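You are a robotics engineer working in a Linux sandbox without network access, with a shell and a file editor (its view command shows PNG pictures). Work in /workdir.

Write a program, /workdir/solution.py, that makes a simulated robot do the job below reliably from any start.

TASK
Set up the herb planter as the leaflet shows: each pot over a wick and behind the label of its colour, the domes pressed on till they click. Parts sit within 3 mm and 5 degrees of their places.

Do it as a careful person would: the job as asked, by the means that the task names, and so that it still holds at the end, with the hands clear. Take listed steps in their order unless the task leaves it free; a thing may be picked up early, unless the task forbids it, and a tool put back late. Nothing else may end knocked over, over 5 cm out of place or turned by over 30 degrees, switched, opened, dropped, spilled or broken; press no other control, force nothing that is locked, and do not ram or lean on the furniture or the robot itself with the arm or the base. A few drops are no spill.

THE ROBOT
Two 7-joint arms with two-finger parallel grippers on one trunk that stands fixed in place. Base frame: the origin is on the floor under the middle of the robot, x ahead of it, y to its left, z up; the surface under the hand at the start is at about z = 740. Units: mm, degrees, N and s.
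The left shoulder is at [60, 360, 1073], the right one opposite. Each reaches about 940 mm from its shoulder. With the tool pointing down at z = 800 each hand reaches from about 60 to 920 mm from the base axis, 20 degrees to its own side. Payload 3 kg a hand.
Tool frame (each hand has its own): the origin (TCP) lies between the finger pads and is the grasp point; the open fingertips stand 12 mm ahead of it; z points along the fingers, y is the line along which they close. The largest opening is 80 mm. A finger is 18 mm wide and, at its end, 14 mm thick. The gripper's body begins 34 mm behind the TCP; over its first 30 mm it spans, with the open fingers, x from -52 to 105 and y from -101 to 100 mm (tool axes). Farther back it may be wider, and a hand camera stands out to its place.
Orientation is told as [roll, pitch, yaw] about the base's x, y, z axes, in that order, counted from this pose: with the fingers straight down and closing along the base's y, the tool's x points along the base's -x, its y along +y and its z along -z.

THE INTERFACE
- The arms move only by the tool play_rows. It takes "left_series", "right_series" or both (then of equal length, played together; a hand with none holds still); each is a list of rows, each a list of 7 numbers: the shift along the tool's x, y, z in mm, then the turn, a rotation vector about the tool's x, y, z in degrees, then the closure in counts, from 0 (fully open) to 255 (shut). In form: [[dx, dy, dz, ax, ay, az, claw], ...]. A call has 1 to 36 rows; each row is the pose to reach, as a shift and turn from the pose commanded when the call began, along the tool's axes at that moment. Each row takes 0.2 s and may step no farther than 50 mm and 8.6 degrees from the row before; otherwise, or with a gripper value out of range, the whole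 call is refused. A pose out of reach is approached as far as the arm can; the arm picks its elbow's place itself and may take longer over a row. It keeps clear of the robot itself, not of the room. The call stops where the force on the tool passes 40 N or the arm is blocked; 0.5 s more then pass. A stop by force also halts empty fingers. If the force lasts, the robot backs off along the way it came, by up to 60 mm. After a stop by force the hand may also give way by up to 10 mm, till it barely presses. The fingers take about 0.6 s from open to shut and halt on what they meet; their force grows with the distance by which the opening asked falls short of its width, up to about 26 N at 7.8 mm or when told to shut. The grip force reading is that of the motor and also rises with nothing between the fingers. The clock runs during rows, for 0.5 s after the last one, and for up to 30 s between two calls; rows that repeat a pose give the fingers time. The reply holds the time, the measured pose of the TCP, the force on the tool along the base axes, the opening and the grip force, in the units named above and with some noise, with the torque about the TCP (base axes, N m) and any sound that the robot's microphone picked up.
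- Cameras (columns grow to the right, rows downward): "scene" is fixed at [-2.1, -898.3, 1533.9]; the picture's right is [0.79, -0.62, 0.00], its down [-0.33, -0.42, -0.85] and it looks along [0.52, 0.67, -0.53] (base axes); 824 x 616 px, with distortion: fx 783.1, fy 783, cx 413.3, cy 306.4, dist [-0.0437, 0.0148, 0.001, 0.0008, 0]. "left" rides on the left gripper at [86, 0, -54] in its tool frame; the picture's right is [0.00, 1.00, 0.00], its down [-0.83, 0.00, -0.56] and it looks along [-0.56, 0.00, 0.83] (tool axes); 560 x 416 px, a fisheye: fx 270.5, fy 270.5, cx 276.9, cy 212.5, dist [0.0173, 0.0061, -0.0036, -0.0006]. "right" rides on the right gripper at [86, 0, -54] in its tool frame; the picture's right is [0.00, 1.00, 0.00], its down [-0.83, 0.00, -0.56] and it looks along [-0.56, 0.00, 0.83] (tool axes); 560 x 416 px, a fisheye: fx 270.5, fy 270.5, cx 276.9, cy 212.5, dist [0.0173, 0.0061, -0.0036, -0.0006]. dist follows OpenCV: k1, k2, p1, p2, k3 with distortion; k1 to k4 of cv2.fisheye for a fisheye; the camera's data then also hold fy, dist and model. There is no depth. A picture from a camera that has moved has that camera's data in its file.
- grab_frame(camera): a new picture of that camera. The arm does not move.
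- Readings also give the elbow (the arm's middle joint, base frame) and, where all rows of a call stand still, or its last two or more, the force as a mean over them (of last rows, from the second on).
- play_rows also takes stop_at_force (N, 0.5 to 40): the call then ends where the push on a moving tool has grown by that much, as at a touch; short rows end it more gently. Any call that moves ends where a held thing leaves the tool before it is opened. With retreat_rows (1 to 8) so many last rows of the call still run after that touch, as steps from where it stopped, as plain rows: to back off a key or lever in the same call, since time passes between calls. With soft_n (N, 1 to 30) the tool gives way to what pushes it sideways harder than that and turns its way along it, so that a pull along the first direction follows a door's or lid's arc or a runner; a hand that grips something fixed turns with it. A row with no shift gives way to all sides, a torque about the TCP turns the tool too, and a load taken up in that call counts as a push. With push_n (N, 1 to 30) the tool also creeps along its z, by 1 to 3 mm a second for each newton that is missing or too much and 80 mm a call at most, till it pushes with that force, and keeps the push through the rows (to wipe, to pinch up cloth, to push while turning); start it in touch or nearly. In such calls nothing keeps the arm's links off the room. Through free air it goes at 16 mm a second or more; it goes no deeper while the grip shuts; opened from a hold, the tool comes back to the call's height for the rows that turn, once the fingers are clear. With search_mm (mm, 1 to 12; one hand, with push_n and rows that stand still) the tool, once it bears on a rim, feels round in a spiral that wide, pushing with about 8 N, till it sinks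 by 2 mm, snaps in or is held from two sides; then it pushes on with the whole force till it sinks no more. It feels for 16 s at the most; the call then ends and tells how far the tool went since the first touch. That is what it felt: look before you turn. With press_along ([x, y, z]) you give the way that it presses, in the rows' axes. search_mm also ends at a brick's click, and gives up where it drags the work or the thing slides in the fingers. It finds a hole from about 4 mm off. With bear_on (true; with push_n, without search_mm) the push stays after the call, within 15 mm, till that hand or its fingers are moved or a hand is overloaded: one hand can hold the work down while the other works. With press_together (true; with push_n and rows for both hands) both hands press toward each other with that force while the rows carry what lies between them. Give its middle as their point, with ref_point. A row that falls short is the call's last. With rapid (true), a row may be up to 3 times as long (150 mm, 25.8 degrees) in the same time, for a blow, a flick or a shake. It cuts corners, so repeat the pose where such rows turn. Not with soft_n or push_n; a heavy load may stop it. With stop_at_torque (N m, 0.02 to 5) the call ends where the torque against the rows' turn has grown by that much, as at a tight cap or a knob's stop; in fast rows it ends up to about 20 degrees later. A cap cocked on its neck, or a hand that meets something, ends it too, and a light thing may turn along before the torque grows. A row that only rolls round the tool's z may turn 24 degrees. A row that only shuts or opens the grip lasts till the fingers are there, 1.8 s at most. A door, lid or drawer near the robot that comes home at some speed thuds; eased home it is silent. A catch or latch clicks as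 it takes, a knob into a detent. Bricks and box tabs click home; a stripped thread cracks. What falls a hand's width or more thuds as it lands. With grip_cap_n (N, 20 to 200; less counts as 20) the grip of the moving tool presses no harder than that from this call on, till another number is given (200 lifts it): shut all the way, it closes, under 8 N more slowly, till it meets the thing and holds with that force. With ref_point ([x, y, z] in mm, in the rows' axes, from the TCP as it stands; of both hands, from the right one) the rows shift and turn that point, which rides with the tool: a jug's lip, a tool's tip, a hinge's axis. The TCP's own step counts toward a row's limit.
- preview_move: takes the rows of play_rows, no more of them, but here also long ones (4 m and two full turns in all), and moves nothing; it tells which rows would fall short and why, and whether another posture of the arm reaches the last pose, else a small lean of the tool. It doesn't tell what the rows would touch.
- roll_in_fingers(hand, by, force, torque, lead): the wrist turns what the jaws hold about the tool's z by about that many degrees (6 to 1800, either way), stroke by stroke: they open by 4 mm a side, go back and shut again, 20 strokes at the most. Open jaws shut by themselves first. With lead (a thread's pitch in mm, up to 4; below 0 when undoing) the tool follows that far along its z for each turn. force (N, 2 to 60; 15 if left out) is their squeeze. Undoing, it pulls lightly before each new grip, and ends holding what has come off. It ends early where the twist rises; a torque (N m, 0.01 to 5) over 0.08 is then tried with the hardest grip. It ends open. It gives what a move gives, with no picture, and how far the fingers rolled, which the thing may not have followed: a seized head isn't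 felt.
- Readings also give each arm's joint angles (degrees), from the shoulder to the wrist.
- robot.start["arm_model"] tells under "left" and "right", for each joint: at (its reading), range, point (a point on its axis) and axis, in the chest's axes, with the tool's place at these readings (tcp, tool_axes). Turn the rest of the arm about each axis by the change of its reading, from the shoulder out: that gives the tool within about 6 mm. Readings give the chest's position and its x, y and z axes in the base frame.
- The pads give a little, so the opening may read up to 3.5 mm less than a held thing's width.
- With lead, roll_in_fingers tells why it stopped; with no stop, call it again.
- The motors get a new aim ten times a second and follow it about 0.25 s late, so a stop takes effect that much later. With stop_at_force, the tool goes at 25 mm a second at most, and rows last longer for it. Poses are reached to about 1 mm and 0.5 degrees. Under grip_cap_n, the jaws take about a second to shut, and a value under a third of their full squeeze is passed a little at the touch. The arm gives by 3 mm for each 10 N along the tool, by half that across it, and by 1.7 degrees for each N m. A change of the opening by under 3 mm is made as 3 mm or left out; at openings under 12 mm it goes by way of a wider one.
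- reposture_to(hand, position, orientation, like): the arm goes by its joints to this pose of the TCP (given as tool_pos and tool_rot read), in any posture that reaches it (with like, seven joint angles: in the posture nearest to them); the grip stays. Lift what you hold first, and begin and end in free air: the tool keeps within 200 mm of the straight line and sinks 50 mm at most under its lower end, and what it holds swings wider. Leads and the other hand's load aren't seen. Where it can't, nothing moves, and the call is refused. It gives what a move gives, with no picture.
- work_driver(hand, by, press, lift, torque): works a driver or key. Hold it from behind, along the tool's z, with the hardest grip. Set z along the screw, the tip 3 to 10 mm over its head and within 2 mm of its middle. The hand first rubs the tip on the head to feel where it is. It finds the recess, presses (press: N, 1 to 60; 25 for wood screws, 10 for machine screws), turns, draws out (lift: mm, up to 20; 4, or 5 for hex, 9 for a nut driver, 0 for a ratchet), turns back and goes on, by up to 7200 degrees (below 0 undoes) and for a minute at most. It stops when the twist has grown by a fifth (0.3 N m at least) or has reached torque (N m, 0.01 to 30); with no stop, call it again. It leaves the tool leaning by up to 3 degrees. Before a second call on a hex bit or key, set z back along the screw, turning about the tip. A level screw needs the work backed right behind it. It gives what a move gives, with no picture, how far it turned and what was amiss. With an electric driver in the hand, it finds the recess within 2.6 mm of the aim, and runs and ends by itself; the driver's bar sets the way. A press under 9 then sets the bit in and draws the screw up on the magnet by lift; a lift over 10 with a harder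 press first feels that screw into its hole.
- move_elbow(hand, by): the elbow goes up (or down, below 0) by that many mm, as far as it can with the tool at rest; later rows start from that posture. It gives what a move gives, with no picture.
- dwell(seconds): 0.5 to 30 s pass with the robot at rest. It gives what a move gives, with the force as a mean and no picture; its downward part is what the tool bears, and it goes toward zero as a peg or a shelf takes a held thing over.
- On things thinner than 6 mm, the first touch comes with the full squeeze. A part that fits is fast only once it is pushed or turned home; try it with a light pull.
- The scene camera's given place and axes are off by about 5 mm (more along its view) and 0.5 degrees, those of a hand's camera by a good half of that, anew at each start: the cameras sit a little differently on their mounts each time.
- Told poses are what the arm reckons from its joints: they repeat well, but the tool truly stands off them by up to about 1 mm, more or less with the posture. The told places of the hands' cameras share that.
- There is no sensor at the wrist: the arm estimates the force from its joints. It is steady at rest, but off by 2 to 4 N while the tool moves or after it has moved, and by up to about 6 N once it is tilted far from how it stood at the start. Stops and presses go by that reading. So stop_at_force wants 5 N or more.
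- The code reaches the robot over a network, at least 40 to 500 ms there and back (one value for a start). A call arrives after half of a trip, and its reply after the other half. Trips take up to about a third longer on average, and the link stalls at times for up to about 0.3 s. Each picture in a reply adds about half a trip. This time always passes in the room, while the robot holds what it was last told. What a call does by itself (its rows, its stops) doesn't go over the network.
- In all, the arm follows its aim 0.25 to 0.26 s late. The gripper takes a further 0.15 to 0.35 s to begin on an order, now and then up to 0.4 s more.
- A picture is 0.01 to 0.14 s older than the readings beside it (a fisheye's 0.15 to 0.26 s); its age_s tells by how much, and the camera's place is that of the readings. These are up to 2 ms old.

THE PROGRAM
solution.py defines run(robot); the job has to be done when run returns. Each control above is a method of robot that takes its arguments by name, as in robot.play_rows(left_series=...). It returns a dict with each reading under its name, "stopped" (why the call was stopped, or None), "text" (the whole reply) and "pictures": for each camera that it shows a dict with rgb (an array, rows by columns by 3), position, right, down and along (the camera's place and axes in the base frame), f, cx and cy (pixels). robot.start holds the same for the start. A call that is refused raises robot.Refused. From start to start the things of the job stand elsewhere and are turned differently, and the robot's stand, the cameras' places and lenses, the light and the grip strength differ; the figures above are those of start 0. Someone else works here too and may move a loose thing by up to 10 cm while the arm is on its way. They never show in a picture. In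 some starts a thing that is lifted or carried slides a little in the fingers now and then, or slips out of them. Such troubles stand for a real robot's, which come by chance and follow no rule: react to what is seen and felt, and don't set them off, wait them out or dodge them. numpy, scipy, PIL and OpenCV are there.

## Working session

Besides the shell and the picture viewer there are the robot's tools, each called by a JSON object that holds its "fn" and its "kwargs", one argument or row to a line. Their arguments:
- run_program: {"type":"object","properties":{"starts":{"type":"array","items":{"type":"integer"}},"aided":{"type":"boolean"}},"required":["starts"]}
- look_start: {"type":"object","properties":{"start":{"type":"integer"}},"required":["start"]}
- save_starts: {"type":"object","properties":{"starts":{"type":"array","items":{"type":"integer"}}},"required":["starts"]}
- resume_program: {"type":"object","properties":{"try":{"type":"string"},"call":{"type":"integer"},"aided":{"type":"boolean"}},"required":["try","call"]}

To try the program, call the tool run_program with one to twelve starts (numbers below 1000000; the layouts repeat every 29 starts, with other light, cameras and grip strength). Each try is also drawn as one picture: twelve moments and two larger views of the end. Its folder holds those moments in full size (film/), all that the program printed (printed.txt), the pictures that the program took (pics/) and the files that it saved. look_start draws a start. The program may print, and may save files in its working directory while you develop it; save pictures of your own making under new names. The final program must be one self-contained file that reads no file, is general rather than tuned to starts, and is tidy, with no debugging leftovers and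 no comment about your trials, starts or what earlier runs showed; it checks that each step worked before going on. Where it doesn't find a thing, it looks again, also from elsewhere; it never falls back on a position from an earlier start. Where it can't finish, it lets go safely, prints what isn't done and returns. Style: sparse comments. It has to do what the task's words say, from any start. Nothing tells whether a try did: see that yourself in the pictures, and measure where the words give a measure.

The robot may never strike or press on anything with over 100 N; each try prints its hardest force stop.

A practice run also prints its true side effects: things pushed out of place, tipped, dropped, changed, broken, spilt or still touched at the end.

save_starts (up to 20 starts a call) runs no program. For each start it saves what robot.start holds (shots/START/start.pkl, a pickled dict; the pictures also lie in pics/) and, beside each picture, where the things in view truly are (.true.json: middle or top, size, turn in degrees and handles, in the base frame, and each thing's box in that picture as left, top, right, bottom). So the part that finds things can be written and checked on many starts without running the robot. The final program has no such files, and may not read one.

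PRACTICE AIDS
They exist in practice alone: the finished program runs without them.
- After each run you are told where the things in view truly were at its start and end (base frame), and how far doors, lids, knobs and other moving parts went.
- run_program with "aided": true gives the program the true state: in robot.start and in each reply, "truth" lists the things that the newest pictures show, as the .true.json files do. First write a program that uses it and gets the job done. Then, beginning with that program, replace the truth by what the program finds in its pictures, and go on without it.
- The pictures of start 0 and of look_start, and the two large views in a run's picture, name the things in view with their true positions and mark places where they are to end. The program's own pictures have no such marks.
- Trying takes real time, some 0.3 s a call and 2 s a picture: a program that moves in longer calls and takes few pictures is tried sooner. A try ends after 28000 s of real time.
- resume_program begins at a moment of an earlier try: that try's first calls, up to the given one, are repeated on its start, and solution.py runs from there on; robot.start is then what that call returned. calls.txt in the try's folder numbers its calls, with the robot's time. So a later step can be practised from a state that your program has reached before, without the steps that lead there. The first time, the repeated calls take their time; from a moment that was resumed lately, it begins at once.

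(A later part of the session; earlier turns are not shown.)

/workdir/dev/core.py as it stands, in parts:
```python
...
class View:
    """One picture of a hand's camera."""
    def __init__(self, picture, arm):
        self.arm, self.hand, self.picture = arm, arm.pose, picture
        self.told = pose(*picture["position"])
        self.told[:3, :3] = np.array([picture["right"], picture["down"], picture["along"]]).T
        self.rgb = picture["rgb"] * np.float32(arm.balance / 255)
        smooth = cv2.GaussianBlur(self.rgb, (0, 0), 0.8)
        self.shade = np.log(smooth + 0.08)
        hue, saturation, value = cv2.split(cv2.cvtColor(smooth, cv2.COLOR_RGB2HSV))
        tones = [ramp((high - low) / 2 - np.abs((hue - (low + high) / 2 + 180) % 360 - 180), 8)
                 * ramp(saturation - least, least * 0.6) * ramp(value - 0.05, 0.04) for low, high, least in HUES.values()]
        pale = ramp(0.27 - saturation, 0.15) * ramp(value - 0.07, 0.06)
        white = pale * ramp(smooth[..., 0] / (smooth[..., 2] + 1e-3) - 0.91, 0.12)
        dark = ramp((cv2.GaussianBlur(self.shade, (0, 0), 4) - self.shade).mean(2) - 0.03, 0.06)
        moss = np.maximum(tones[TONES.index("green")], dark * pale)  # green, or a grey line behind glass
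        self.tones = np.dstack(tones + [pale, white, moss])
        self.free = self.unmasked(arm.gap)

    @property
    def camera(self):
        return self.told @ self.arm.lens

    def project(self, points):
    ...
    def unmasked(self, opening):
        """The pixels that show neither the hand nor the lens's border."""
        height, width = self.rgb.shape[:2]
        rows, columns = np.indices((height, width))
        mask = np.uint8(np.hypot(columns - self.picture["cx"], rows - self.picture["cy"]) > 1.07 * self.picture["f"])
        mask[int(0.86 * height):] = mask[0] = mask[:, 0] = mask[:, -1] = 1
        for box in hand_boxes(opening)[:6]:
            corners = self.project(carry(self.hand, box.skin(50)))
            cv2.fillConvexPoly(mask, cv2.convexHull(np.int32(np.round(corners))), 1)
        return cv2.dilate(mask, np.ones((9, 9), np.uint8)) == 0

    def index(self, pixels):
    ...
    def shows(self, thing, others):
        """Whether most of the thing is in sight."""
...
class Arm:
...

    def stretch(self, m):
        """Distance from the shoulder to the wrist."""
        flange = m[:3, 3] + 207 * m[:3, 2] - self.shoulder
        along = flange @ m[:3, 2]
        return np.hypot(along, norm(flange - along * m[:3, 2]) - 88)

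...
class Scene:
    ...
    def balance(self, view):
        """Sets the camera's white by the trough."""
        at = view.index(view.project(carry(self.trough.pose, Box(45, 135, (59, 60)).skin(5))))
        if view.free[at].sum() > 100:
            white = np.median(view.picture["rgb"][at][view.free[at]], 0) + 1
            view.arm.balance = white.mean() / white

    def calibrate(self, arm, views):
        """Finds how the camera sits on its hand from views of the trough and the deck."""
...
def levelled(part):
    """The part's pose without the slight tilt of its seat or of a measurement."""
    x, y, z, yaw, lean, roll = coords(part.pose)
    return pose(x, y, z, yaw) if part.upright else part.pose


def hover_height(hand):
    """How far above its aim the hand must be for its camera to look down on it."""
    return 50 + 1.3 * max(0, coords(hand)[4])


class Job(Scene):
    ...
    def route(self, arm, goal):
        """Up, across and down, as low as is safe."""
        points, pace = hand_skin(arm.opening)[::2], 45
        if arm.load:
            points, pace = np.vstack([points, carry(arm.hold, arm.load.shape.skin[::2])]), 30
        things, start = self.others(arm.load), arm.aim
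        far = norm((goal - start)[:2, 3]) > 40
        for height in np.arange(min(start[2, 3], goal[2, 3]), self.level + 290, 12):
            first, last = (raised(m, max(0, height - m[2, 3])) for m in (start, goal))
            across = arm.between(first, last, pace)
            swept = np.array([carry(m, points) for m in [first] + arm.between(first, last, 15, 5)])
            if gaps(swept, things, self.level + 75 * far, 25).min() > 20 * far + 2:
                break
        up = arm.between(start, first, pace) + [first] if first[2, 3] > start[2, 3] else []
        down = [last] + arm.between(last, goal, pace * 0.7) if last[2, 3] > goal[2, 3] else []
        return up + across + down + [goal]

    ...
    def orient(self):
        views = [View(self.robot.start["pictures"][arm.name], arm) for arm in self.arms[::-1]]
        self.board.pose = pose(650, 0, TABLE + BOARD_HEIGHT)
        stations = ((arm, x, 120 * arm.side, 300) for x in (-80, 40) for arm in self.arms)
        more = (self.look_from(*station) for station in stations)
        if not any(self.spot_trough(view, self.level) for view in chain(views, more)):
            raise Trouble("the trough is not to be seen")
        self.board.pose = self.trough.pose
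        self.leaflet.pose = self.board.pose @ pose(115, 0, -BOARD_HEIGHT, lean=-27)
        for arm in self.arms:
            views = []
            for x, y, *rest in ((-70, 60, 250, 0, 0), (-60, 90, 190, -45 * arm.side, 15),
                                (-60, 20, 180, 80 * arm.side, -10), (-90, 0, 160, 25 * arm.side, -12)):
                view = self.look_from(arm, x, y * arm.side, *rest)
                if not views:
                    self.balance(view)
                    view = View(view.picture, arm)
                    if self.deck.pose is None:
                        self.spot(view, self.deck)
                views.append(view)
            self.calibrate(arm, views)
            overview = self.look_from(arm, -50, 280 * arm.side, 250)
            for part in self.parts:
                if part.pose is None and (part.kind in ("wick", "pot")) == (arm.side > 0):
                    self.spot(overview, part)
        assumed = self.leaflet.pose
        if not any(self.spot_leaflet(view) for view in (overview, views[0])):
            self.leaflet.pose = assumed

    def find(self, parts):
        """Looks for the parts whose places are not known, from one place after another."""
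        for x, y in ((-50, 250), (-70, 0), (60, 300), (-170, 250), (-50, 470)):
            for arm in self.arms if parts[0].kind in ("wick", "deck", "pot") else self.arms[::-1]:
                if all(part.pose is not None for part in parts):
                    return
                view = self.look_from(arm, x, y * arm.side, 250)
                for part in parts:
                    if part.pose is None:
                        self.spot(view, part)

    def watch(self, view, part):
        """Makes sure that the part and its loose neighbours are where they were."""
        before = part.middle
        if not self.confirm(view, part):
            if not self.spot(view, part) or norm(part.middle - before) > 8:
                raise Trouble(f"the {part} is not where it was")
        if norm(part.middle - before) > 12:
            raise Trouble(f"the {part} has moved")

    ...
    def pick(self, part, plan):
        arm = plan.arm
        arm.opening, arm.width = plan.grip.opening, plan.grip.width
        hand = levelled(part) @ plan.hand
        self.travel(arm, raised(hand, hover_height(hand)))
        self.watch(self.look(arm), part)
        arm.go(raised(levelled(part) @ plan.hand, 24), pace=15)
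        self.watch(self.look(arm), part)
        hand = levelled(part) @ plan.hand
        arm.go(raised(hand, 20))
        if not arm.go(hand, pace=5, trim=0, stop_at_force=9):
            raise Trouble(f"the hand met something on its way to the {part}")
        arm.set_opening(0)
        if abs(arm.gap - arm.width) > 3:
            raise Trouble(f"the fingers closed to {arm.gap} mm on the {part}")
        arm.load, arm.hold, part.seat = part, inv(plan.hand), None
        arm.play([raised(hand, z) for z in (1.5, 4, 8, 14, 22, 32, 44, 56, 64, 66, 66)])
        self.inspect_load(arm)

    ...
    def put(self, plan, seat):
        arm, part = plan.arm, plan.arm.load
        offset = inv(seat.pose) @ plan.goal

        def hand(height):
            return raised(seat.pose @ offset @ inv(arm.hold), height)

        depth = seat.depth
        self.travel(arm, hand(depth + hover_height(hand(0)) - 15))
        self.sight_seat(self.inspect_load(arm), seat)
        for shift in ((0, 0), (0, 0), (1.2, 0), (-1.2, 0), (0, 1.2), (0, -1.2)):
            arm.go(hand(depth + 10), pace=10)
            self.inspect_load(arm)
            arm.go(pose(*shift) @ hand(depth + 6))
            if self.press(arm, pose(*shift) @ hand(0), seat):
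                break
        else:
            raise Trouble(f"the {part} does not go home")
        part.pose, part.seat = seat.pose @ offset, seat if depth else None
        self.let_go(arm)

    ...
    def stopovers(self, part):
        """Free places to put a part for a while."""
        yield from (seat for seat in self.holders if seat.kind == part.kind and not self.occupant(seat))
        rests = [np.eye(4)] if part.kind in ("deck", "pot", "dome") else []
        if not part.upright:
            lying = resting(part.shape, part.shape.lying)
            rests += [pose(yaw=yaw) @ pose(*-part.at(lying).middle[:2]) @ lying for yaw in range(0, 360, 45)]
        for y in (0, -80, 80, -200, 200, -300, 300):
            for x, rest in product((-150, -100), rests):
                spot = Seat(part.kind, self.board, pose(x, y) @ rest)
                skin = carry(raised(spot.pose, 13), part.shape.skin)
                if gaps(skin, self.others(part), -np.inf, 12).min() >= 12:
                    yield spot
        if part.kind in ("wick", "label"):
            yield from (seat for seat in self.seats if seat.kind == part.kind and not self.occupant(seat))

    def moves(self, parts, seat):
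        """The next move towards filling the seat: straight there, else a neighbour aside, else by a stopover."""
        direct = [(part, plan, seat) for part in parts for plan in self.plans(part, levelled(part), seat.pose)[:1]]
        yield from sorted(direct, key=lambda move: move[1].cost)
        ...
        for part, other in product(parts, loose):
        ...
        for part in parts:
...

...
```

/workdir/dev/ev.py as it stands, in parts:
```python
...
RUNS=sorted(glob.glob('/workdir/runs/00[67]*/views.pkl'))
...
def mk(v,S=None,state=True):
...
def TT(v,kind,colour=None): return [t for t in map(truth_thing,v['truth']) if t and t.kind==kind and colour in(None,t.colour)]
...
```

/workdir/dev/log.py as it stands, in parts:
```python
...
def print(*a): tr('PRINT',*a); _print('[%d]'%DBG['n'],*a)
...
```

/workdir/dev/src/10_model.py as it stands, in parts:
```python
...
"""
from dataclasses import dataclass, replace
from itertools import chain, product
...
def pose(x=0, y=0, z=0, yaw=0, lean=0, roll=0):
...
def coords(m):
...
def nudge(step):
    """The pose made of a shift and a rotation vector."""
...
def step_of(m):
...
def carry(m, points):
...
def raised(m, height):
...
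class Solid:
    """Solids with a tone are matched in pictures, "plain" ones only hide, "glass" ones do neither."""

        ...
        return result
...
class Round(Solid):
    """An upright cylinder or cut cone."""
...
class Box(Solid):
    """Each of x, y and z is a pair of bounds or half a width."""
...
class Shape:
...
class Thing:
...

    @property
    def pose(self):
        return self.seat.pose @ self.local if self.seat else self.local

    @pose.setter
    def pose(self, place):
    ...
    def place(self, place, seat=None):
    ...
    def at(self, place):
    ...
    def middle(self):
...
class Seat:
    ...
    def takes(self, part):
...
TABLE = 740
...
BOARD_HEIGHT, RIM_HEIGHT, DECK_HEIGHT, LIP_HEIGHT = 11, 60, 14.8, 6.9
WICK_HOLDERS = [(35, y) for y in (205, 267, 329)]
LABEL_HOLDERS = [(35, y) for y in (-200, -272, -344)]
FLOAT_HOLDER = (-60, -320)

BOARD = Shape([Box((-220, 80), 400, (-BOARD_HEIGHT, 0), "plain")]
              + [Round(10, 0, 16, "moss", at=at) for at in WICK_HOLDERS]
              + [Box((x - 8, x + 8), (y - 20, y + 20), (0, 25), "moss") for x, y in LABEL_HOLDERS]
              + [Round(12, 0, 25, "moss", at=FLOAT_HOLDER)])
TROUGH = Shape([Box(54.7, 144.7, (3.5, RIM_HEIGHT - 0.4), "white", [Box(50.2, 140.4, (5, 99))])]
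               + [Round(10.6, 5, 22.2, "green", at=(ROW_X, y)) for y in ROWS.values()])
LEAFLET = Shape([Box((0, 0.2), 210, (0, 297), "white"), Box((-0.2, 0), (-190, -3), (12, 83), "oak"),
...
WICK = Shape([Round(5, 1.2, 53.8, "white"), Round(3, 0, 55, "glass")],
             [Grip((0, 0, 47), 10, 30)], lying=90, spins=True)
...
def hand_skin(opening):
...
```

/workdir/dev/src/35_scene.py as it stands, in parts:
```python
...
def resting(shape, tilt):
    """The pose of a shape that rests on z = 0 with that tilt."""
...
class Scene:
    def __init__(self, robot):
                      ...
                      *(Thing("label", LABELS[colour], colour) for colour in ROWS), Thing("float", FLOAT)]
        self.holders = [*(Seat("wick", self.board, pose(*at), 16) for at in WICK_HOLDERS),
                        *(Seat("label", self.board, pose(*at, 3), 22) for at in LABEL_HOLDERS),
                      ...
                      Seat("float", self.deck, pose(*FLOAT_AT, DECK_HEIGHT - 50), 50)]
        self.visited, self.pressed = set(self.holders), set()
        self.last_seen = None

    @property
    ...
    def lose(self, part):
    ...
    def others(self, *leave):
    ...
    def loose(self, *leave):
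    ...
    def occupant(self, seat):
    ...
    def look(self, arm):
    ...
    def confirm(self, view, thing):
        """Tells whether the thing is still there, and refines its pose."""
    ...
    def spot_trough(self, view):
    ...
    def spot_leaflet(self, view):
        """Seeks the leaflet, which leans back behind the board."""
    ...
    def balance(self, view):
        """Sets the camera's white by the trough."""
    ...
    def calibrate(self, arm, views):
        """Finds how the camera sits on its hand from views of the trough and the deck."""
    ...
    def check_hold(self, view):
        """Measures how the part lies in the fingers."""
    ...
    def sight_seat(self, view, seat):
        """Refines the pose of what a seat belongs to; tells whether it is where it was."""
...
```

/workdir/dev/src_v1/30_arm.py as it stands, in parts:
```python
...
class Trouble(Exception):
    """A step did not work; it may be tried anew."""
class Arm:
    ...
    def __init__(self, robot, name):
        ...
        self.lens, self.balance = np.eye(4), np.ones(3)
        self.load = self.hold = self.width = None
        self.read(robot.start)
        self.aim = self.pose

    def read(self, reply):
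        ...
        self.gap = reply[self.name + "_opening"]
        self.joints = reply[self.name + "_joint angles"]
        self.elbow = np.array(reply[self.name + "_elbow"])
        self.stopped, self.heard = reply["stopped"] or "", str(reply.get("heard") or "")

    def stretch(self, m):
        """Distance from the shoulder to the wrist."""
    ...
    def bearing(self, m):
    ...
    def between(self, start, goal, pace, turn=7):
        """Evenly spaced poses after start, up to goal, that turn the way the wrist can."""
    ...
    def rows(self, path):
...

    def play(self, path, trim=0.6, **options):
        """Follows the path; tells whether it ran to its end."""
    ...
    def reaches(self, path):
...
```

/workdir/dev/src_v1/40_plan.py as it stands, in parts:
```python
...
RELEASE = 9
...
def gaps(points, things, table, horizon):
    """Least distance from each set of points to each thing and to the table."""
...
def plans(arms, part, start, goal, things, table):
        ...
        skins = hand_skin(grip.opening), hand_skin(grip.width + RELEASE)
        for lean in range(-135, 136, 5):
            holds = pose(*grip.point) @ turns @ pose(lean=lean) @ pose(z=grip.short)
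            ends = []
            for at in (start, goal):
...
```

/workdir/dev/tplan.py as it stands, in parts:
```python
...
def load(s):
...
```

View /tmp/a.png

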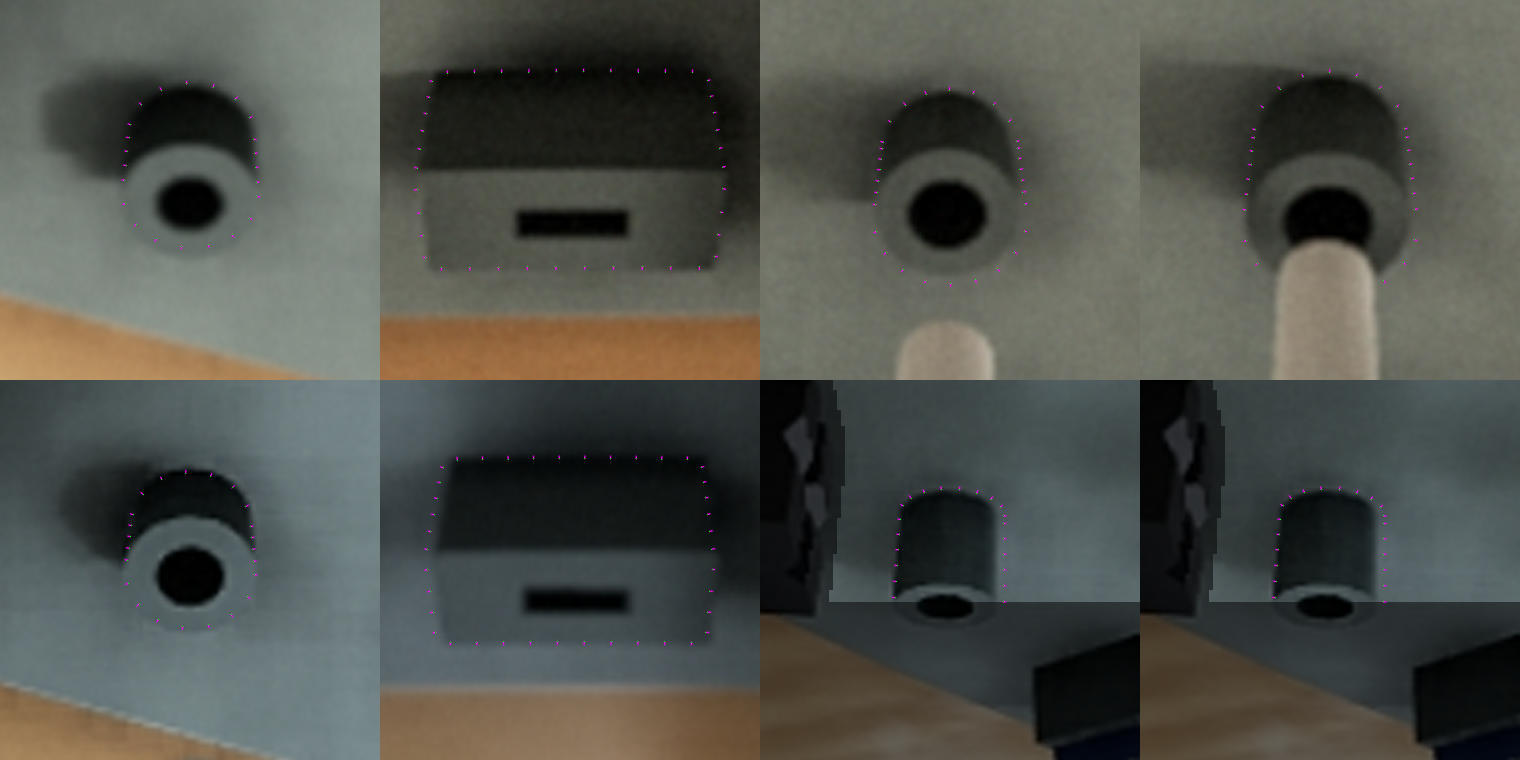

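```bash
cd /workdir && python3 - <<'EOF'
p='dev/src/10_model.py'; s=open(p).read()
old=s[s.index("BOARD = Shape("):s.index("TROUGH = Shape(")]
new='''BOARD = Shape([Box((-220, 80), 400, (-BOARD_HEIGHT, 0), "plain")]
              + [Round(10, 0, 18, "pale", at=at, cuts=[Round(5.4, 0, 99, at=at)]) for at in WICK_HOLDERS]
              + [Box((x - 8, x + 8), (y - 20, y + 20), (0, 25), "pale", [Box((x - 2.3, x + 2.3), (y - 7.6, y + 7.6), 99)])
                 for x, y in LABEL_HOLDERS]
              + [Round(11.4, 0, 25, "pale", at=FLOAT_HOLDER, cuts=[Round(6.5, 0, 99, at=FLOAT_HOLDER)])])
'''
open(p,'w').write(s.replace(old,new))
p='dev/src/35_scene.py'; s=open(p).read()
s=s.replace("pose(*at), 16) for at in WICK","pose(*at), 18) for at in WICK")
s=s.replace("""        self.visited, self.pressed = set(self.holders), set()
        self.last_seen = None
""","""        self.visited, self.pressed = set(self.holders), set()
        self.last_seen = None  # where a part was lost
""")
open(p,'w').write(s)

p='dev/src/30_arm.py'; s=open(p).read()
s=s.replace("        self.load = self.hold = self.width = None\n","        self.load = self.hold = self.width = None\n        self.clicked = self.slipped = False\n")
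s=s.replace('''        self.joints = reply[self.name + "_joint angles"]
        self.elbow = np.array(reply[self.name + "_elbow"])
        self.stopped, self.heard = reply["stopped"] or "", str(reply.get("heard") or "")
''','''        self.stopped = reply["stopped"] or ""
        self.slipped |= "left the tool" in self.stopped
        self.clicked |= any(sound in str(reply.get("heard")) for sound in ("snap", "click"))
''')
old=s[s.index("    def play(self"):]
new='''    def play(self, path, touch=None):
        """Follows the path, up to a touch of that force if one is given; tells whether it ran to its end."""
        options = {"stop_at_force": touch} if touch else {}
        for k in range(0, len(path), 22):
            leg = path[k:k + 22]
            try:
                self.read(self.robot.play_rows(**self.rows(leg), **options))
            except self.robot.Refused as refusal:
                raise Trouble(f"a move was refused ({refusal})") from refusal
            miss = np.zeros(6) if touch else step_of(inv(leg[-1]) @ self.pose)
            if self.stopped or norm(miss[:3]) > 6 or norm(miss[3:]) > 3:
                self.aim = self.pose
                return False
            # Rows count from the pose last commanded, which is only known through the readings.
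            self.aim = leg[-1] @ nudge(0.6 * miss)
        return True

    def go(self, goal, pace=40, touch=None):
        return self.play(self.between(self.aim, goal, pace) + [goal], touch)

    def set_opening(self, opening):
        self.opening = opening
        self.play([self.aim] * 3, touch=40)
'''
open(p,'w').write(s.replace(old,new))

p='dev/src/40_plan.py'; s=open(p).read()
s=s.replace('''        for lean in range(-135, 136, 5):
            holds = pose(*grip.point) @ turns @ pose(lean=lean) @ pose(z=grip.short)
''','''        height = carry(start, np.array(grip.point))[2] - carry(start, shape.skin)[:, 2].min()
        for lean in range(-135, 136, 5):
            # A part that lies flat is taken with the very corner of the fingertips.
            across, _, upward = pose(lean=lean)[0, :3]
            rise = max(0, 12 * abs(upward) + 9 * abs(across) + 2 - height)
            holds = pose(*grip.point) @ turns @ pose(np.sign(upward) * rise, lean=lean)
''')
open(p,'w').write(s)
EOF
cat > dev/src/50_job.py <<'EOF'


# ---------------------------------------------------------------- the job

def levelled(part):
    """The part's pose without the slight tilt of its seat or of a measurement."""
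    return pose(*coords(part.pose)[:4]) if part.upright else part.pose


def hover_height(hand):
    """How far above its aim the hand must be for its camera to look down on it."""
    return 50 + 1.3 * max(0, coords(hand)[4])


class Job(Scene):

    # ------------------------------------------------------------ getting about

    def route(self, arm, goal):
        """Up, across and down, as low as is safe."""
        points, pace = hand_skin(arm.opening)[::2], 45
        if arm.load:
            points, pace = np.vstack([points, carry(arm.hold, arm.load.shape.skin[::2])]), 30
        things, start = self.others(arm.load), arm.aim
        far = norm((goal - start)[:2, 3]) > 40
        for height in np.arange(min(start[2, 3], goal[2, 3], self.level + 280), self.level + 290, 12):
            first, last = (raised(m, max(0, height - m[2, 3])) for m in (start, goal))
            swept = np.array([carry(m, points) for m in [first] + arm.between(first, last, 15, 5)])
            if gaps(swept, things, self.level + 75 * far, 25).min() > 20 * far + 2:
                break
        up = arm.between(start, first, pace) + [first] if first[2, 3] > start[2, 3] else []
        down = [last] + arm.between(last, goal, pace * 0.7) if last[2, 3] > goal[2, 3] else []
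        return up + arm.between(first, last, pace) + down + [goal]

    def travel(self, arm, goal):
        for other in self.arms:
            if other is not arm:
                self.park(other)
        if not arm.play(self.route(arm, goal)):
            raise Trouble(f"the {arm.name} hand did not get there ({arm.stopped or 'it fell short'})")

    def park(self, arm):
        spot = pose(*arm.shoulder[:2] + [430, 210 * arm.side], self.level + 270, 25 * arm.side)
        if norm((spot - arm.aim)[:3, 3]) > 30:
            arm.play(self.route(arm, spot))

    def look_from(self, arm, x, y, height=250, twist=0, lean=0):
        """Takes a picture from that place over the board, or from as near to it as the arm reaches."""
        point = carry(self.board.pose, np.array([x, y, height]))
        while arm.stretch(station := pose(*point, arm.bearing(pose(*point)) + twist, lean)) > arm.REACH - 15:
            point[:2] += 0.02 * (arm.shoulder - point)[:2]
        self.travel(arm, station)
        return self.look(arm)

    # ------------------------------------------------------------ finding things

    def find_trough(self, views):
        more = (self.look_from(arm, x, 120 * arm.side, 300) for x in (-80, 60) for arm in self.arms)
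        if not any(self.spot_trough(view) for view in chain(views, more)):
            raise Trouble("the trough is not to be seen")

    def find_board(self):
        """The trough marks the board's place; the leaflet is taken to stand close behind until it is seen."""
        self.board.pose = pose(650, 0, TABLE + BOARD_HEIGHT)
        self.find_trough(View(self.robot.start["pictures"][arm.name], arm) for arm in self.arms[::-1])
        self.board.pose = self.trough.pose
        self.leaflet.pose = self.board.pose @ pose(105, 0, -BOARD_HEIGHT, lean=-27)

    def orient(self, arm):
        """Calibrates the arm's camera and, with it, finds the deck and the leaflet."""
        first = self.look_from(arm, -70, 60 * arm.side)
        self.find_trough([first])
        self.balance(first)
        views = [View(first.picture, arm)] if first.hand is arm.pose else []
        self.spot(first, self.deck)
        views += [self.look_from(arm, x, y * arm.side, height, twist * arm.side, lean)
                  for x, y, height, twist, lean in ((-60, 90, 170, -45, 15), (-60, 20, 150, 80, -10), (-40, 0, 120, 25, -8))]
        if not self.calibrate(arm, views):
            raise Trouble(f"the pictures of the {arm.name} camera do not agree")
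        if norm((self.trough.pose - self.board.pose)[:3, 3]) < 15:
            self.board.pose = self.trough.pose
        self.spot_leaflet(views[0])

    def find(self):
        """Looks for the parts whose places are not known, from one place after another."""
        places = [(x, side * y) for x, y in ((-80, 280), (30, 300), (-170, 200), (-60, 0), (-60, 460)) for side in (-1, 1)]
        if self.last_seen is not None:
            places.insert(0, carry(inv(self.board.pose), self.last_seen)[:2] - [60, 0])
        views = []
        for count, (x, y) in enumerate(places):
            if not self.lost:
                return
            views.append(self.look_from(self.arms[int(y < 0)], x, y))
            for part in self.lost:
                self.spot(views[-1], part)
            # A standing part can pass for another that lies, so lying ones are sought last.
            while views and (len(self.lost) == 1 or count >= 3):
                view = views.pop()
                for part in self.lost:
                    self.spot(view, part, lying=True)

    def watch(self, view, part):
        """Makes sure that the part and the loose things in sight are where they were."""
        for thing in [part] + [other for other in self.loose(part) if view.shows(other, self.others(other))]:
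            before = thing.middle
            if self.confirm(view, thing):
                if norm(thing.middle - before) > 10:
                    raise Trouble(f"the {thing} has moved")
            elif self.spot(view, thing):
                raise Trouble(f"the {thing} has moved")
            elif thing is part:
                self.lose(part)
                raise Trouble(f"the {part} is not where it was")

    # ------------------------------------------------------------ handling

    def pick(self, part, plan):
        arm = plan.arm
        arm.opening, arm.width = plan.grip.opening, plan.grip.width
        hand = levelled(part) @ plan.hand
        self.travel(arm, raised(hand, hover_height(hand)))
        self.watch(self.look(arm), part)
        arm.go(raised(levelled(part) @ plan.hand, 26), pace=15, touch=15)
        self.watch(self.look(arm), part)
        hand = levelled(part) @ plan.hand
        arm.go(raised(hand, 20))
        arm.go(raised(hand, 0 if part.upright else -2.5), pace=5, touch=9)
        if arm.pose[2, 3] > hand[2, 3] + 3:
            raise Trouble(f"the hand met something on its way to the {part}")
        arm.set_opening(0)
        if abs(arm.gap - arm.width) > 3:
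            raise Trouble(f"the fingers closed to {arm.gap} mm on the {part}")
        miss = step_of(inv(hand) @ arm.pose)
        arm.load, arm.hold = part, inv(plan.hand @ nudge(miss * [1, 0, 1, 0, 1, 0]))
        arm.slipped = arm.clicked = False
        self.pressed.discard(part.seat)
        part.place(part.pose)
        arm.play([raised(hand, z) for z in (1.5, 4, 8, 14, 22, 32, 44, 56, 64, 66, 66)])
        self.inspect_load(arm)

    def inspect_load(self, arm):
        if not arm.holds:
            raise Trouble(f"the {arm.load} slipped out of the fingers")
        view = self.look(arm)
        self.check_hold(view)
        return view

    def put(self, arm, goal, seat):
        part, depth, offset = arm.load, seat.depth, inv(seat.pose) @ goal

        def hand(height):
            return raised(seat.pose @ offset @ inv(arm.hold), height)

        for _ in range(2):
            self.travel(arm, hand(depth + hover_height(hand(0)) - 15))
            view = self.inspect_load(arm)
            if not depth or self.sight_seat(view, seat) or seat.base is not self.trough or not self.spot_trough(view):
                break
        self.visited.add(seat)
        heading = pose(yaw=coords(hand(0))[3])
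        for forward, sideways in ((0, 0), (0, 0), (1.3, 0), (-1.3, 0), (0, 1.3), (0, -1.3), (2.6, 0), (-2.6, 0)):
            shift = pose(*carry(heading, np.array([forward, sideways, 0])))
            arm.go(hand(depth + 11), pace=10)
            view = self.inspect_load(arm)
            if depth:
                self.sight_seat(view, seat)
            arm.go(shift @ hand(depth + 6))
            if self.press(arm, shift @ hand(0), seat):
                part.place(seat.pose @ offset, seat if depth else None)
                return self.let_go(arm)
        raise Trouble(f"the {part} does not go home")

    def press(self, arm, home, seat):
        """Pushes the load down, harder each time; tells whether it is home then."""
        clicks = seat.base.kind == "pot"
        # A loaded arm gives outward, which would shove the work.
        way = carry(pose(yaw=arm.bearing(home)), np.array([-0.08 * clicks, 0, -1]))
        for force in (14, 30, 38) if clicks else (8, 14, 22):
            arm.go(pose(*way * (force - 2) / 1.5) @ home, pace=3, touch=force)
            short = arm.pose[2, 3] - home[2, 3]
            seated = arm.clicked if clicks else short < (2 if seat.depth else 5)
            if seated or not arm.holds or short > seat.depth - 2.5:
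                break
        arm.go(raised(home, short), touch=40)
        return seated and arm.holds

    def let_go(self, arm):
        arm.load = None
        arm.set_opening(min(80, arm.gap + RELEASE))
        arm.go(raised(arm.aim, hover_height(arm.aim)), pace=12)

    def recover(self, arm, origin):
        """Frees the hand after a mishap: what it still holds goes back to where it was, or at least down."""
        if arm.load and arm.holds:
            with suppress(Trouble):
                self.put(arm, arm.load.origin, origin)
        if arm.load:
            if arm.holds:
                arm.go(raised(arm.aim, self.level - arm.aim[2, 3]), pace=5, touch=8)
            self.lose(arm.load)
        if arm.opening == 0:
            arm.load = None
            arm.set_opening(min(80, max(arm.gap, arm.width) + RELEASE))
        arm.go(raised(arm.aim, max(0, self.level + 130 - arm.aim[2, 3])), pace=12)

    def move(self, part, plan, seat):
        origin = part.seat or Seat(part.kind, self.board, inv(self.board.pose) @ levelled(part))
        try:
            self.pick(part, plan)
            self.put(plan.arm, plan.goal, seat)
        except Trouble:
            self.recover(plan.arm, origin)
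            raise

    # ------------------------------------------------------------ deciding what to do

    def plans(self, part, start, goal, without=None):
        return plans(self.arms, part, start, goal, self.others(part, without), self.level - BOARD_HEIGHT)

    def stopovers(self, part):
        """Free places to put a part for a while."""
        yield from (seat for seat in self.holders if seat.kind == part.kind and not self.occupant(seat))
        rests = [np.eye(4)] if part.kind in ("deck", "pot", "dome") else []
        if not part.upright:
            lying = resting(part.shape, part.shape.lying)
            rests += [pose(yaw=yaw) @ pose(*-part.at(lying).middle[:2]) @ lying for yaw in range(0, 360, 45)]
        for y in (0, -80, 80, -200, 200, -300, 300):
            for x, rest in product((-150, -100), rests):
                spot = Seat(part.kind, self.board, pose(x, y) @ rest)
                skin = carry(raised(spot.pose, 13), part.shape.skin)
                if gaps(skin, self.others(part), -np.inf, 12).min() >= 12:
                    yield spot
        if part.kind in ("wick", "label"):
            yield from (seat for seat in self.seats if seat.kind == part.kind and not self.occupant(seat))

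    def moves(self, parts, seat):
        """The next move towards filling the seat: straight there, else a neighbour aside, else by a stopover."""
        direct = [(part, plan, seat) for part in parts for plan in self.plans(part, levelled(part), seat.pose)[:1]]
        yield from sorted(direct, key=lambda move: move[1].cost)
        for part, other in product(parts, self.loose(*parts)):
            if norm(other.middle - part.middle) < 200 and self.plans(part, levelled(part), seat.pose, other):
                for stop in self.stopovers(other):
                    if norm(stop.pose[:3, 3] - other.middle) > 50:
                        yield from ((other, plan, stop) for plan in self.plans(other, levelled(other), stop.pose)[:1])
        for part in parts:
            for stop in self.stopovers(part):
                if self.plans(part, stop.pose, seat.pose):
                    yield from ((part, plan, stop) for plan in self.plans(part, levelled(part), stop.pose)[:1])

    def done(self, seat):
        return seat in self.pressed and self.occupant(seat) is not None

    def fill(self, seat):
        for _ in range(5):
            self.find()
            if self.done(seat):
                return
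            parts = [part for part in self.others() if seat.takes(part) and not self.done(part.seat)]
            parts = [part for part in parts if part.seat is seat] or parts
            part, plan, target = next(self.moves(parts, seat), (None, None, None))
            if not part:
                for part in parts:
                    self.lose(part)
                raise Trouble(f"no {seat.kind} can be brought to its place")
            self.move(part, plan, target)
            if target is seat:
                self.pressed.add(seat)
            if not self.confirm(self.look(plan.arm), part):
                self.lose(part)
        raise Trouble(f"the {seat} is not in its place")

    def review(self):
        """Checks that the parts on top are all still in their seats."""
        views = [self.look_from(arm, -90, 40 * arm.side, 200) for arm in self.arms]
        for part in self.parts:
            if part.kind in ("dome", "label", "float") and not any(self.confirm(view, part) for view in views):
                self.lose(part)

    def insist(self, step, *arguments):
        for _ in range(5):
            try:
                return step(*arguments)
            except Trouble as trouble:
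                print(f"Trying again: {trouble}")
        return step(*arguments)

    def run(self):
        try:
            self.insist(self.find_board)
            for arm in self.arms:
                self.insist(self.orient, arm)
            for _ in range(2):
                for seat in self.seats:
                    self.insist(self.fill, seat)
                self.insist(self.review)
                if not self.lost:
                    break
        except Trouble as trouble:
            print(f"Giving up: {trouble}")
        for arm in self.arms:
            with suppress(Trouble):
                self.park(arm)
        left = [str(seat) for seat in self.seats if not self.done(seat)]
        print("Not done: " + ", ".join(left) if left else "The planter is set up.")


def run(robot):
    Job(robot).run()
EOF
```

```text
(no output)
```

```bash
cd /workdir && python3 - <<'EOF'
def sub(p,*pairs):
    s=open(p).read()
    for a,b in pairs:
        assert a in s,(p,a); s=s.replace(a,b)
    open(p,'w').write(s)
sub('dev/src/10_model.py',("from dataclasses import","from contextlib import suppress\nfrom dataclasses import"))
sub('dev/src/20_vision.py',('''        self.rgb = picture["rgb"] * np.float32(arm.balance / 255)
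''','''        self.free = self.unmasked(arm.gap)
        self.develop()

    def develop(self):
        self.rgb = self.picture["rgb"] * np.float32(self.arm.balance / 255)
'''),('''[pale, white, moss])
        self.free = self.unmasked(arm.gap)
''','''[pale, white, moss])
'''),("self.rgb.shape[:2]",'self.picture["rgb"].shape[:2]'))
sub('dev/src/30_arm.py',('''    def stretch(self, m):''','''    @property
    def holds(self):
        return self.load is not None and not self.slipped and abs(self.gap - self.width) < 4

    def stretch(self, m):'''))
sub('dev/src/35_scene.py',("            view.arm.balance = white.mean() / white\n","            view.arm.balance = white.mean() / white\n            view.develop()\n"))
sub('dev/src/50_job.py',
('''        first = self.look_from(arm, -70, 60 * arm.side)
        self.find_trough([first])
        self.balance(first)
        views = [View(first.picture, arm)] if first.hand is arm.pose else []
        self.spot(first, self.deck)
        views += [self.look_from(arm, x, y * arm.side, height, twist * arm.side, lean)
                  for x, y, height, twist, lean in ((-60, 90, 170, -45, 15), (-60, 20, 150, 80, -10), (-40, 0, 120, 25, -8))]
''','''        arm.lens = np.eye(4)
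        views = [self.look_from(arm, -70, 60 * arm.side)]
        self.find_trough(views)
        self.balance(views[0])
        self.spot(views[0], self.deck)
        for x, y, height, twist, lean in ((-60, 90, 170, -45, 15), (-60, 20, 150, 80, -10), (-40, 0, 120, 25, -8)):
            views.append(self.look_from(arm, x, y * arm.side, height, twist * arm.side, lean))
'''),
("(-60, 0), (-60, 460)","(-60, 30), (-60, 460)"),
("pace=15, touch=15)","pace=15)"),
('''        for _ in range(2):
            self.travel(arm, hand(depth + hover_height(hand(0)) - 15))
            view = self.inspect_load(arm)
            if not depth or self.sight_seat(view, seat) or seat.base is not self.trough or not self.spot_trough(view):
                break
''','''        hover = depth + hover_height(hand(0)) - 15
        self.travel(arm, hand(hover))
        view = self.inspect_load(arm)
        if not self.sight_seat(view, seat) and seat.base is self.trough and self.spot_trough(view):
            self.travel(arm, hand(hover))
'''),
('''            view = self.inspect_load(arm)
            if depth:
                self.sight_seat(view, seat)
''','''            self.sight_seat(self.inspect_load(arm), seat)
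'''),
('''    def recover(self, arm, origin):
        """Frees the hand after a mishap: what it still holds goes back to where it was, or at least down."""
        if arm.load and arm.holds:
            with suppress(Trouble):
                self.put(arm, arm.load.origin, origin)
        if arm.load:
            if arm.holds:
                arm.go(raised(arm.aim, self.level - arm.aim[2, 3]), pace=5, touch=8)
            self.lose(arm.load)
        if arm.opening == 0:
            arm.load = None
            arm.set_opening(min(80, max(arm.gap, arm.width) + RELEASE))
''','''    def recover(self, arm, start, origin):
        """Frees the hand after a mishap: what it still holds goes back to where it was, or at least down."""
        if arm.holds:
            with suppress(Trouble):
                self.put(arm, start, origin)
        if arm.holds:
            arm.go(raised(arm.aim, self.level - arm.aim[2, 3]), pace=5, touch=8)
        if arm.load:
            arm.load.pose = arm.pose @ arm.hold
            self.lose(arm.load)
            arm.load = None
        if arm.opening == 0:
            arm.set_opening(min(80, max(arm.gap, arm.width) + RELEASE))
'''),
('''        origin = part.seat or Seat(part.kind, self.board, inv(self.board.pose) @ levelled(part))
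''','''        start = levelled(part)
        origin = part.seat or Seat(part.kind, self.board, inv(self.board.pose) @ start)
'''),
("self.recover(plan.arm, origin)","self.recover(plan.arm, start, origin)"))
EOF
python3 dev/build.py; cd dev; cat > e7.py <<'EOF'
from ev import *
np.set_printoptions(precision=2)
NAMES,x,L0=pickle.load(open('/tmp/ba.pkl','rb')); OUT={}
import core
_adj=core.adjust
def adj(*a,**k):
    global last; last=_adj(*a,**k); return last
core.adjust=adj
for run in RUNS:
    V=views(run); rn=run[14:-10]; S=Job(_r); T=TT(V[0],'trough')[0].pose; T[2,3]=751
    S.board.pose=T; S.trough.pose=T@pose(3,-2); S.leaflet.pose=T@pose(105,0,-11,lean=-27)
    for a,i0 in ((0,0),(1,5)):
        arm=S.arms[a]; vs=[mk(V[i0],S,False)[1]]; ok=S.spot_trough(vs[0]); s1=last; S.balance(vs[0]); ok2=S.spot(vs[0],S.deck); s2=last
        vs+=[mk(V[i],S,False)[1] for i in range(i0+1,i0+4)]
        S.calibrate(arm,vs); s3=last; S.board.pose=S.trough.pose; ok3=S.spot_leaflet(vs[0]); s4=last
        k=NAMES[f'lens {rn} {arm.name}']; ref=L0[rn,arm.name]@nudge(x[k:k+6])
        print(rn[4:],arm.name[0],int(ok),int(ok2),int(ok3),'%.2f %.2f %.2f %.2f'%(s1,s2,s3,s4),'lens',step_of(inv(ref)@arm.lens),'T',coords(inv(T)@S.trough.pose)[:4],'leaf',coords(inv(T)@S.leaflet.pose)[[0,1,3,4]].round())
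        OUT[rn,arm.name]=arm.lens,arm.balance
    OUT[rn]=S.board.pose,S.leaflet.pose
pickle.dump(OUT,open('/tmp/cal.pkl','wb'))
EOF
(python3 e1.py > /tmp/e1.txt &) ; time python3 e7.py; sleep 20; grep '^(' /tmp/e1.txt | sed 's/np.float64//g'
```

```text
Traceback (most recent call last):
  File "/workdir/dev/e7.py", line 10, in <module>
    V=views(run); rn=run[14:-10]; S=Job(_r); T=TT(V[0],'trough')[0].pose; T[2,3]=751
                                        ^^
NameError: name '_r' is not defined

real	0m0.601s
user	0m0.458s
sys	0m0.075s
```

```bash
cd /workdir; ls; ls dev dev/src runs; wc -l dev/src/*; cat /tmp/e1.txt
```

```text
dev
pics
runs
shots
solution.py
start0
dev:
aid.py
ba.py
build.py
calib0.py
cam.py
col.py
core.py
draw.py
e1.py
e2.py
e3.py
e4.py
e5.py
e6.py
e7.py
ev.py
lib0.py
log.py
prof.py
prof2.py
prof3.py
src
src_v1
tplan.py
tplan2.py
truth.py
tv1.py
tv2.py
tv3.py
x1.py
x5.pkl

dev/src:
10_model.py
20_vision.py
30_arm.py
35_scene.py
40_plan.py
50_job.py

runs:
003_start5
004_start5
005_start3
005_start5
006_start5
007_start0
007_start10
007_start11
007_start2
007_start21
007_start25
007_start6
007_start9
008_start0
  295 dev/src/10_model.py
  232 dev/src/20_vision.py
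   84 dev/src/30_arm.py
  183 dev/src/35_scene.py
   71 dev/src/40_plan.py
  308 dev/src/50_job.py
 1173 total
006_start5 91 hover float 0.48 [-6.2  2.3 11. ] 71 tilt 0
006_start5 92 close float 0.38 [-7.6  2.7 11. ] 72 tilt 0
007_start0 93 close yellow label 0.61 [-2.7  0.2 -0.1] 55 tilt 0
007_start10 11 close wick 0.78 [ 2.8 -0.3  0. ] 45 tilt 0
007_start10 57 placed dome 0.44 [ 2.1  0.3 -0.2] 82 tilt 0
007_start10 75 placed dome 0.58 [ 2.7  3.3 -0.2] 81 tilt 0
007_start10 76 hover float 0.75 [2.  1.6 0. ] 77 tilt 0
007_start10 81 placed float 0.86 [2.1 1.7 0. ] 59 tilt 0
007_start10 82 hover orange label 0.71 [2.3 1.6 0. ] 55 tilt 0
007_start10 87 placed orange label 0.59 [ 2.6  2.1 -0.1] 55 tilt 0
007_start10 88 hover blue label 0.76 [2.3 1.3 0. ] 55 tilt 0
007_start10 93 placed blue label 0.62 [ 2.4  1.6 -0.2] 55 tilt 0
007_start10 94 hover yellow label 0.73 [2.2 1.2 0. ] 57 tilt 0
007_start10 95 close yellow label 0.58 [3.4 0.9 0. ] 55 tilt 0
007_start10 99 placed yellow label 0.51 [ 2.4  1.8 -0.2] 55 tilt 0
007_start10 100 hover float 0.85 [1.6 2.3 0. ] 60 tilt 0
007_start10 101 close float 0.76 [1.9 2.7 0. ] 64 tilt 0
007_start10 105 placed float 0.55 [ 1.   3.5 -0.2] 49 tilt 0
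007_start11 65 placed dome 0.39 [ 1.7  0.8 -0.2] 72 tilt 0
007_start11 79 close blue label 0.28 [4.5 0.6 0. ] 55 tilt 0
007_start2 10 hover wick 0.71 [ 2.8 -0.6  0. ] 45 tilt 0
007_start2 11 close wick 0.85 [ 3.4 -1.6  0. ] 44 tilt 0
007_start2 16 hover wick 0.76 [ 1.1 -2.6  0. ] 46 tilt 0
007_start2 40 hover blue pot 0.85 [ 2.4 -0.8  0. ] 98 tilt 0
007_start2 41 close blue pot 0.74 [ 2.4 -0.9  0.1] 100 tilt 0
007_start2 59 close dome 0.59 [ 2.2 -1.7  0.2] 113 tilt 0
007_start2 77 close orange label 0.55 [-2.4 -1.1 -0.1] 55 tilt 0
007_start6 58 placed dome 0.38 [ 0.8  0.6 -0.2] 76 tilt 0
007_start6 78 close blue label 0.48 [-5.1  0.2 -0.1] 55 tilt 0
007_start9 72 placed dome 0.64 [ 2.5  1.3 -0.2] 78 tilt 1
007_start9 94 close float 0.77 [2.5 0.5 0. ] 79 tilt 0
('deck', 'close', False) 9 score med 0.83 min 0.65 mean [-0.6 -0.2  0.2] sd [0.6 0.6 0.2] n 303.0 neg [0.38, 0.33, 0.26, 0.26]
('deck', 'hover', False) 9 score med 0.82 min 0.73 mean [-0.6 -0.2  0.2] sd [0.6 0.7 0.2] n 351.0 neg [0.58, 0.36, 0.36, 0.24]
('deck', 'placed', True) 9 score med 0.88 min 0.81 mean [-0.5 -0.1  0.1] sd [0.6 0.7 0.4] n 352.0 neg [0.43, 0.4, 0.35, 0.34]
('dome', 'close', False) 29 score med 0.66 min 0.54 mean [ 0.1 -0.2  0.2] sd [1.  0.7 0. ] n 113.0 neg [0.26, 0.24, 0.24, 0.22]
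('dome', 'hover', False) 29 score med 0.74 min 0.66 mean [-0.  -0.1  0.2] sd [0.9 0.7 0. ] n 109.0 neg [0.2, 0.19, 0.17, 0.17]
('dome', 'placed', False) 2 score med 0.72 min 0.70 mean [1.  0.3 0.2] sd [0.4 1.6 0. ] n 109.0 neg [0.13, 0.11]
('dome', 'placed', True) 27 score med 0.56 min 0.38 mean [ 0.4  0.2 -0.2] sd [1.1 1.  0. ] n 80.0 neg [0.24, 0.24, 0.24, 0.23]
('float', 'close', False) 8 score med 0.77 min 0.38 mean [-0.6  0.8  1.4] sd [2.9 0.9 3.6] n 79.0 neg [0.22, 0.2, 0.19, 0.18]
('float', 'close', True) 1 score med 0.76 min 0.76 mean [1.9 2.7 0. ] sd [0. 0. 0.] n 64.0 neg [0.25]
('float', 'hover', False) 8 score med 0.81 min 0.48 mean [-0.5  0.6  1.4] sd [2.4 0.8 3.6] n 77.0 neg [0.2, 0.16, 0.15, 0.09]
('float', 'hover', True) 1 score med 0.85 min 0.85 mean [1.6 2.3 0. ] sd [0. 0. 0.] n 60.0 neg [0.23]
('float', 'placed', True) 9 score med 0.67 min 0.55 mean [ 0.5  0.8 -0.2] sd [0.9 1.2 0.1] n 49.0 neg [0.36, 0.24, 0.19, 0.17]
('label', 'close', True) 28 score med 0.65 min 0.28 mean [-0.7 -0.1 -0. ] sd [1.7 0.7 0. ] n 55.0 neg [0.34, 0.31, 0.31, 0.3]
('label', 'hover', True) 28 score med 0.81 min 0.61 mean [-0.2 -0.2  0. ] sd [1.2 0.7 0. ] n 55.0 neg [0.38, 0.35, 0.35, 0.34]
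('label', 'placed', True) 27 score med 0.75 min 0.51 mean [ 0.5  0.1 -0.2] sd [1.1 0.8 0.1] n 55.0 neg [0.53, 0.41, 0.41, 0.4]
('pot', 'close', False) 29 score med 0.76 min 0.54 mean [ 0.3 -0.1  0.1] sd [0.7 0.6 0. ] n 96.0 neg [0.28, 0.26, 0.25, 0.25]
('pot', 'hover', False) 29 score med 0.81 min 0.66 mean [ 0.  -0.1  0. ] sd [0.7 0.7 0. ] n 95.0 neg [0.32, 0.28, 0.23, 0.2]
('pot', 'placed', True) 27 score med 0.77 min 0.62 mean [ 0.1 -0.1 -0.2] sd [0.7 0.8 0.1] n 74.0 neg [0.37, 0.28, 0.28, 0.27]
('wick', 'close', True) 28 score med 0.86 min 0.70 mean [ 0.5 -0.2  0. ] sd [1.2 0.8 0. ] n 45.0 neg [0.45, 0.4, 0.36, 0.36]
('wick', 'hover', True) 28 score med 0.79 min 0.58 mean [ 0.1 -0.2 -0. ] sd [1.  0.9 0. ] n 46.0 neg [0.44, 0.41, 0.35, 0.33]
('wick', 'placed', True) 27 score med 0.86 min 0.71 mean [-0.3  0.1  0.1] sd [0.9 0.8 0.1] n 46.0 neg [0.46, 0.41, 0.39, 0.39]
```

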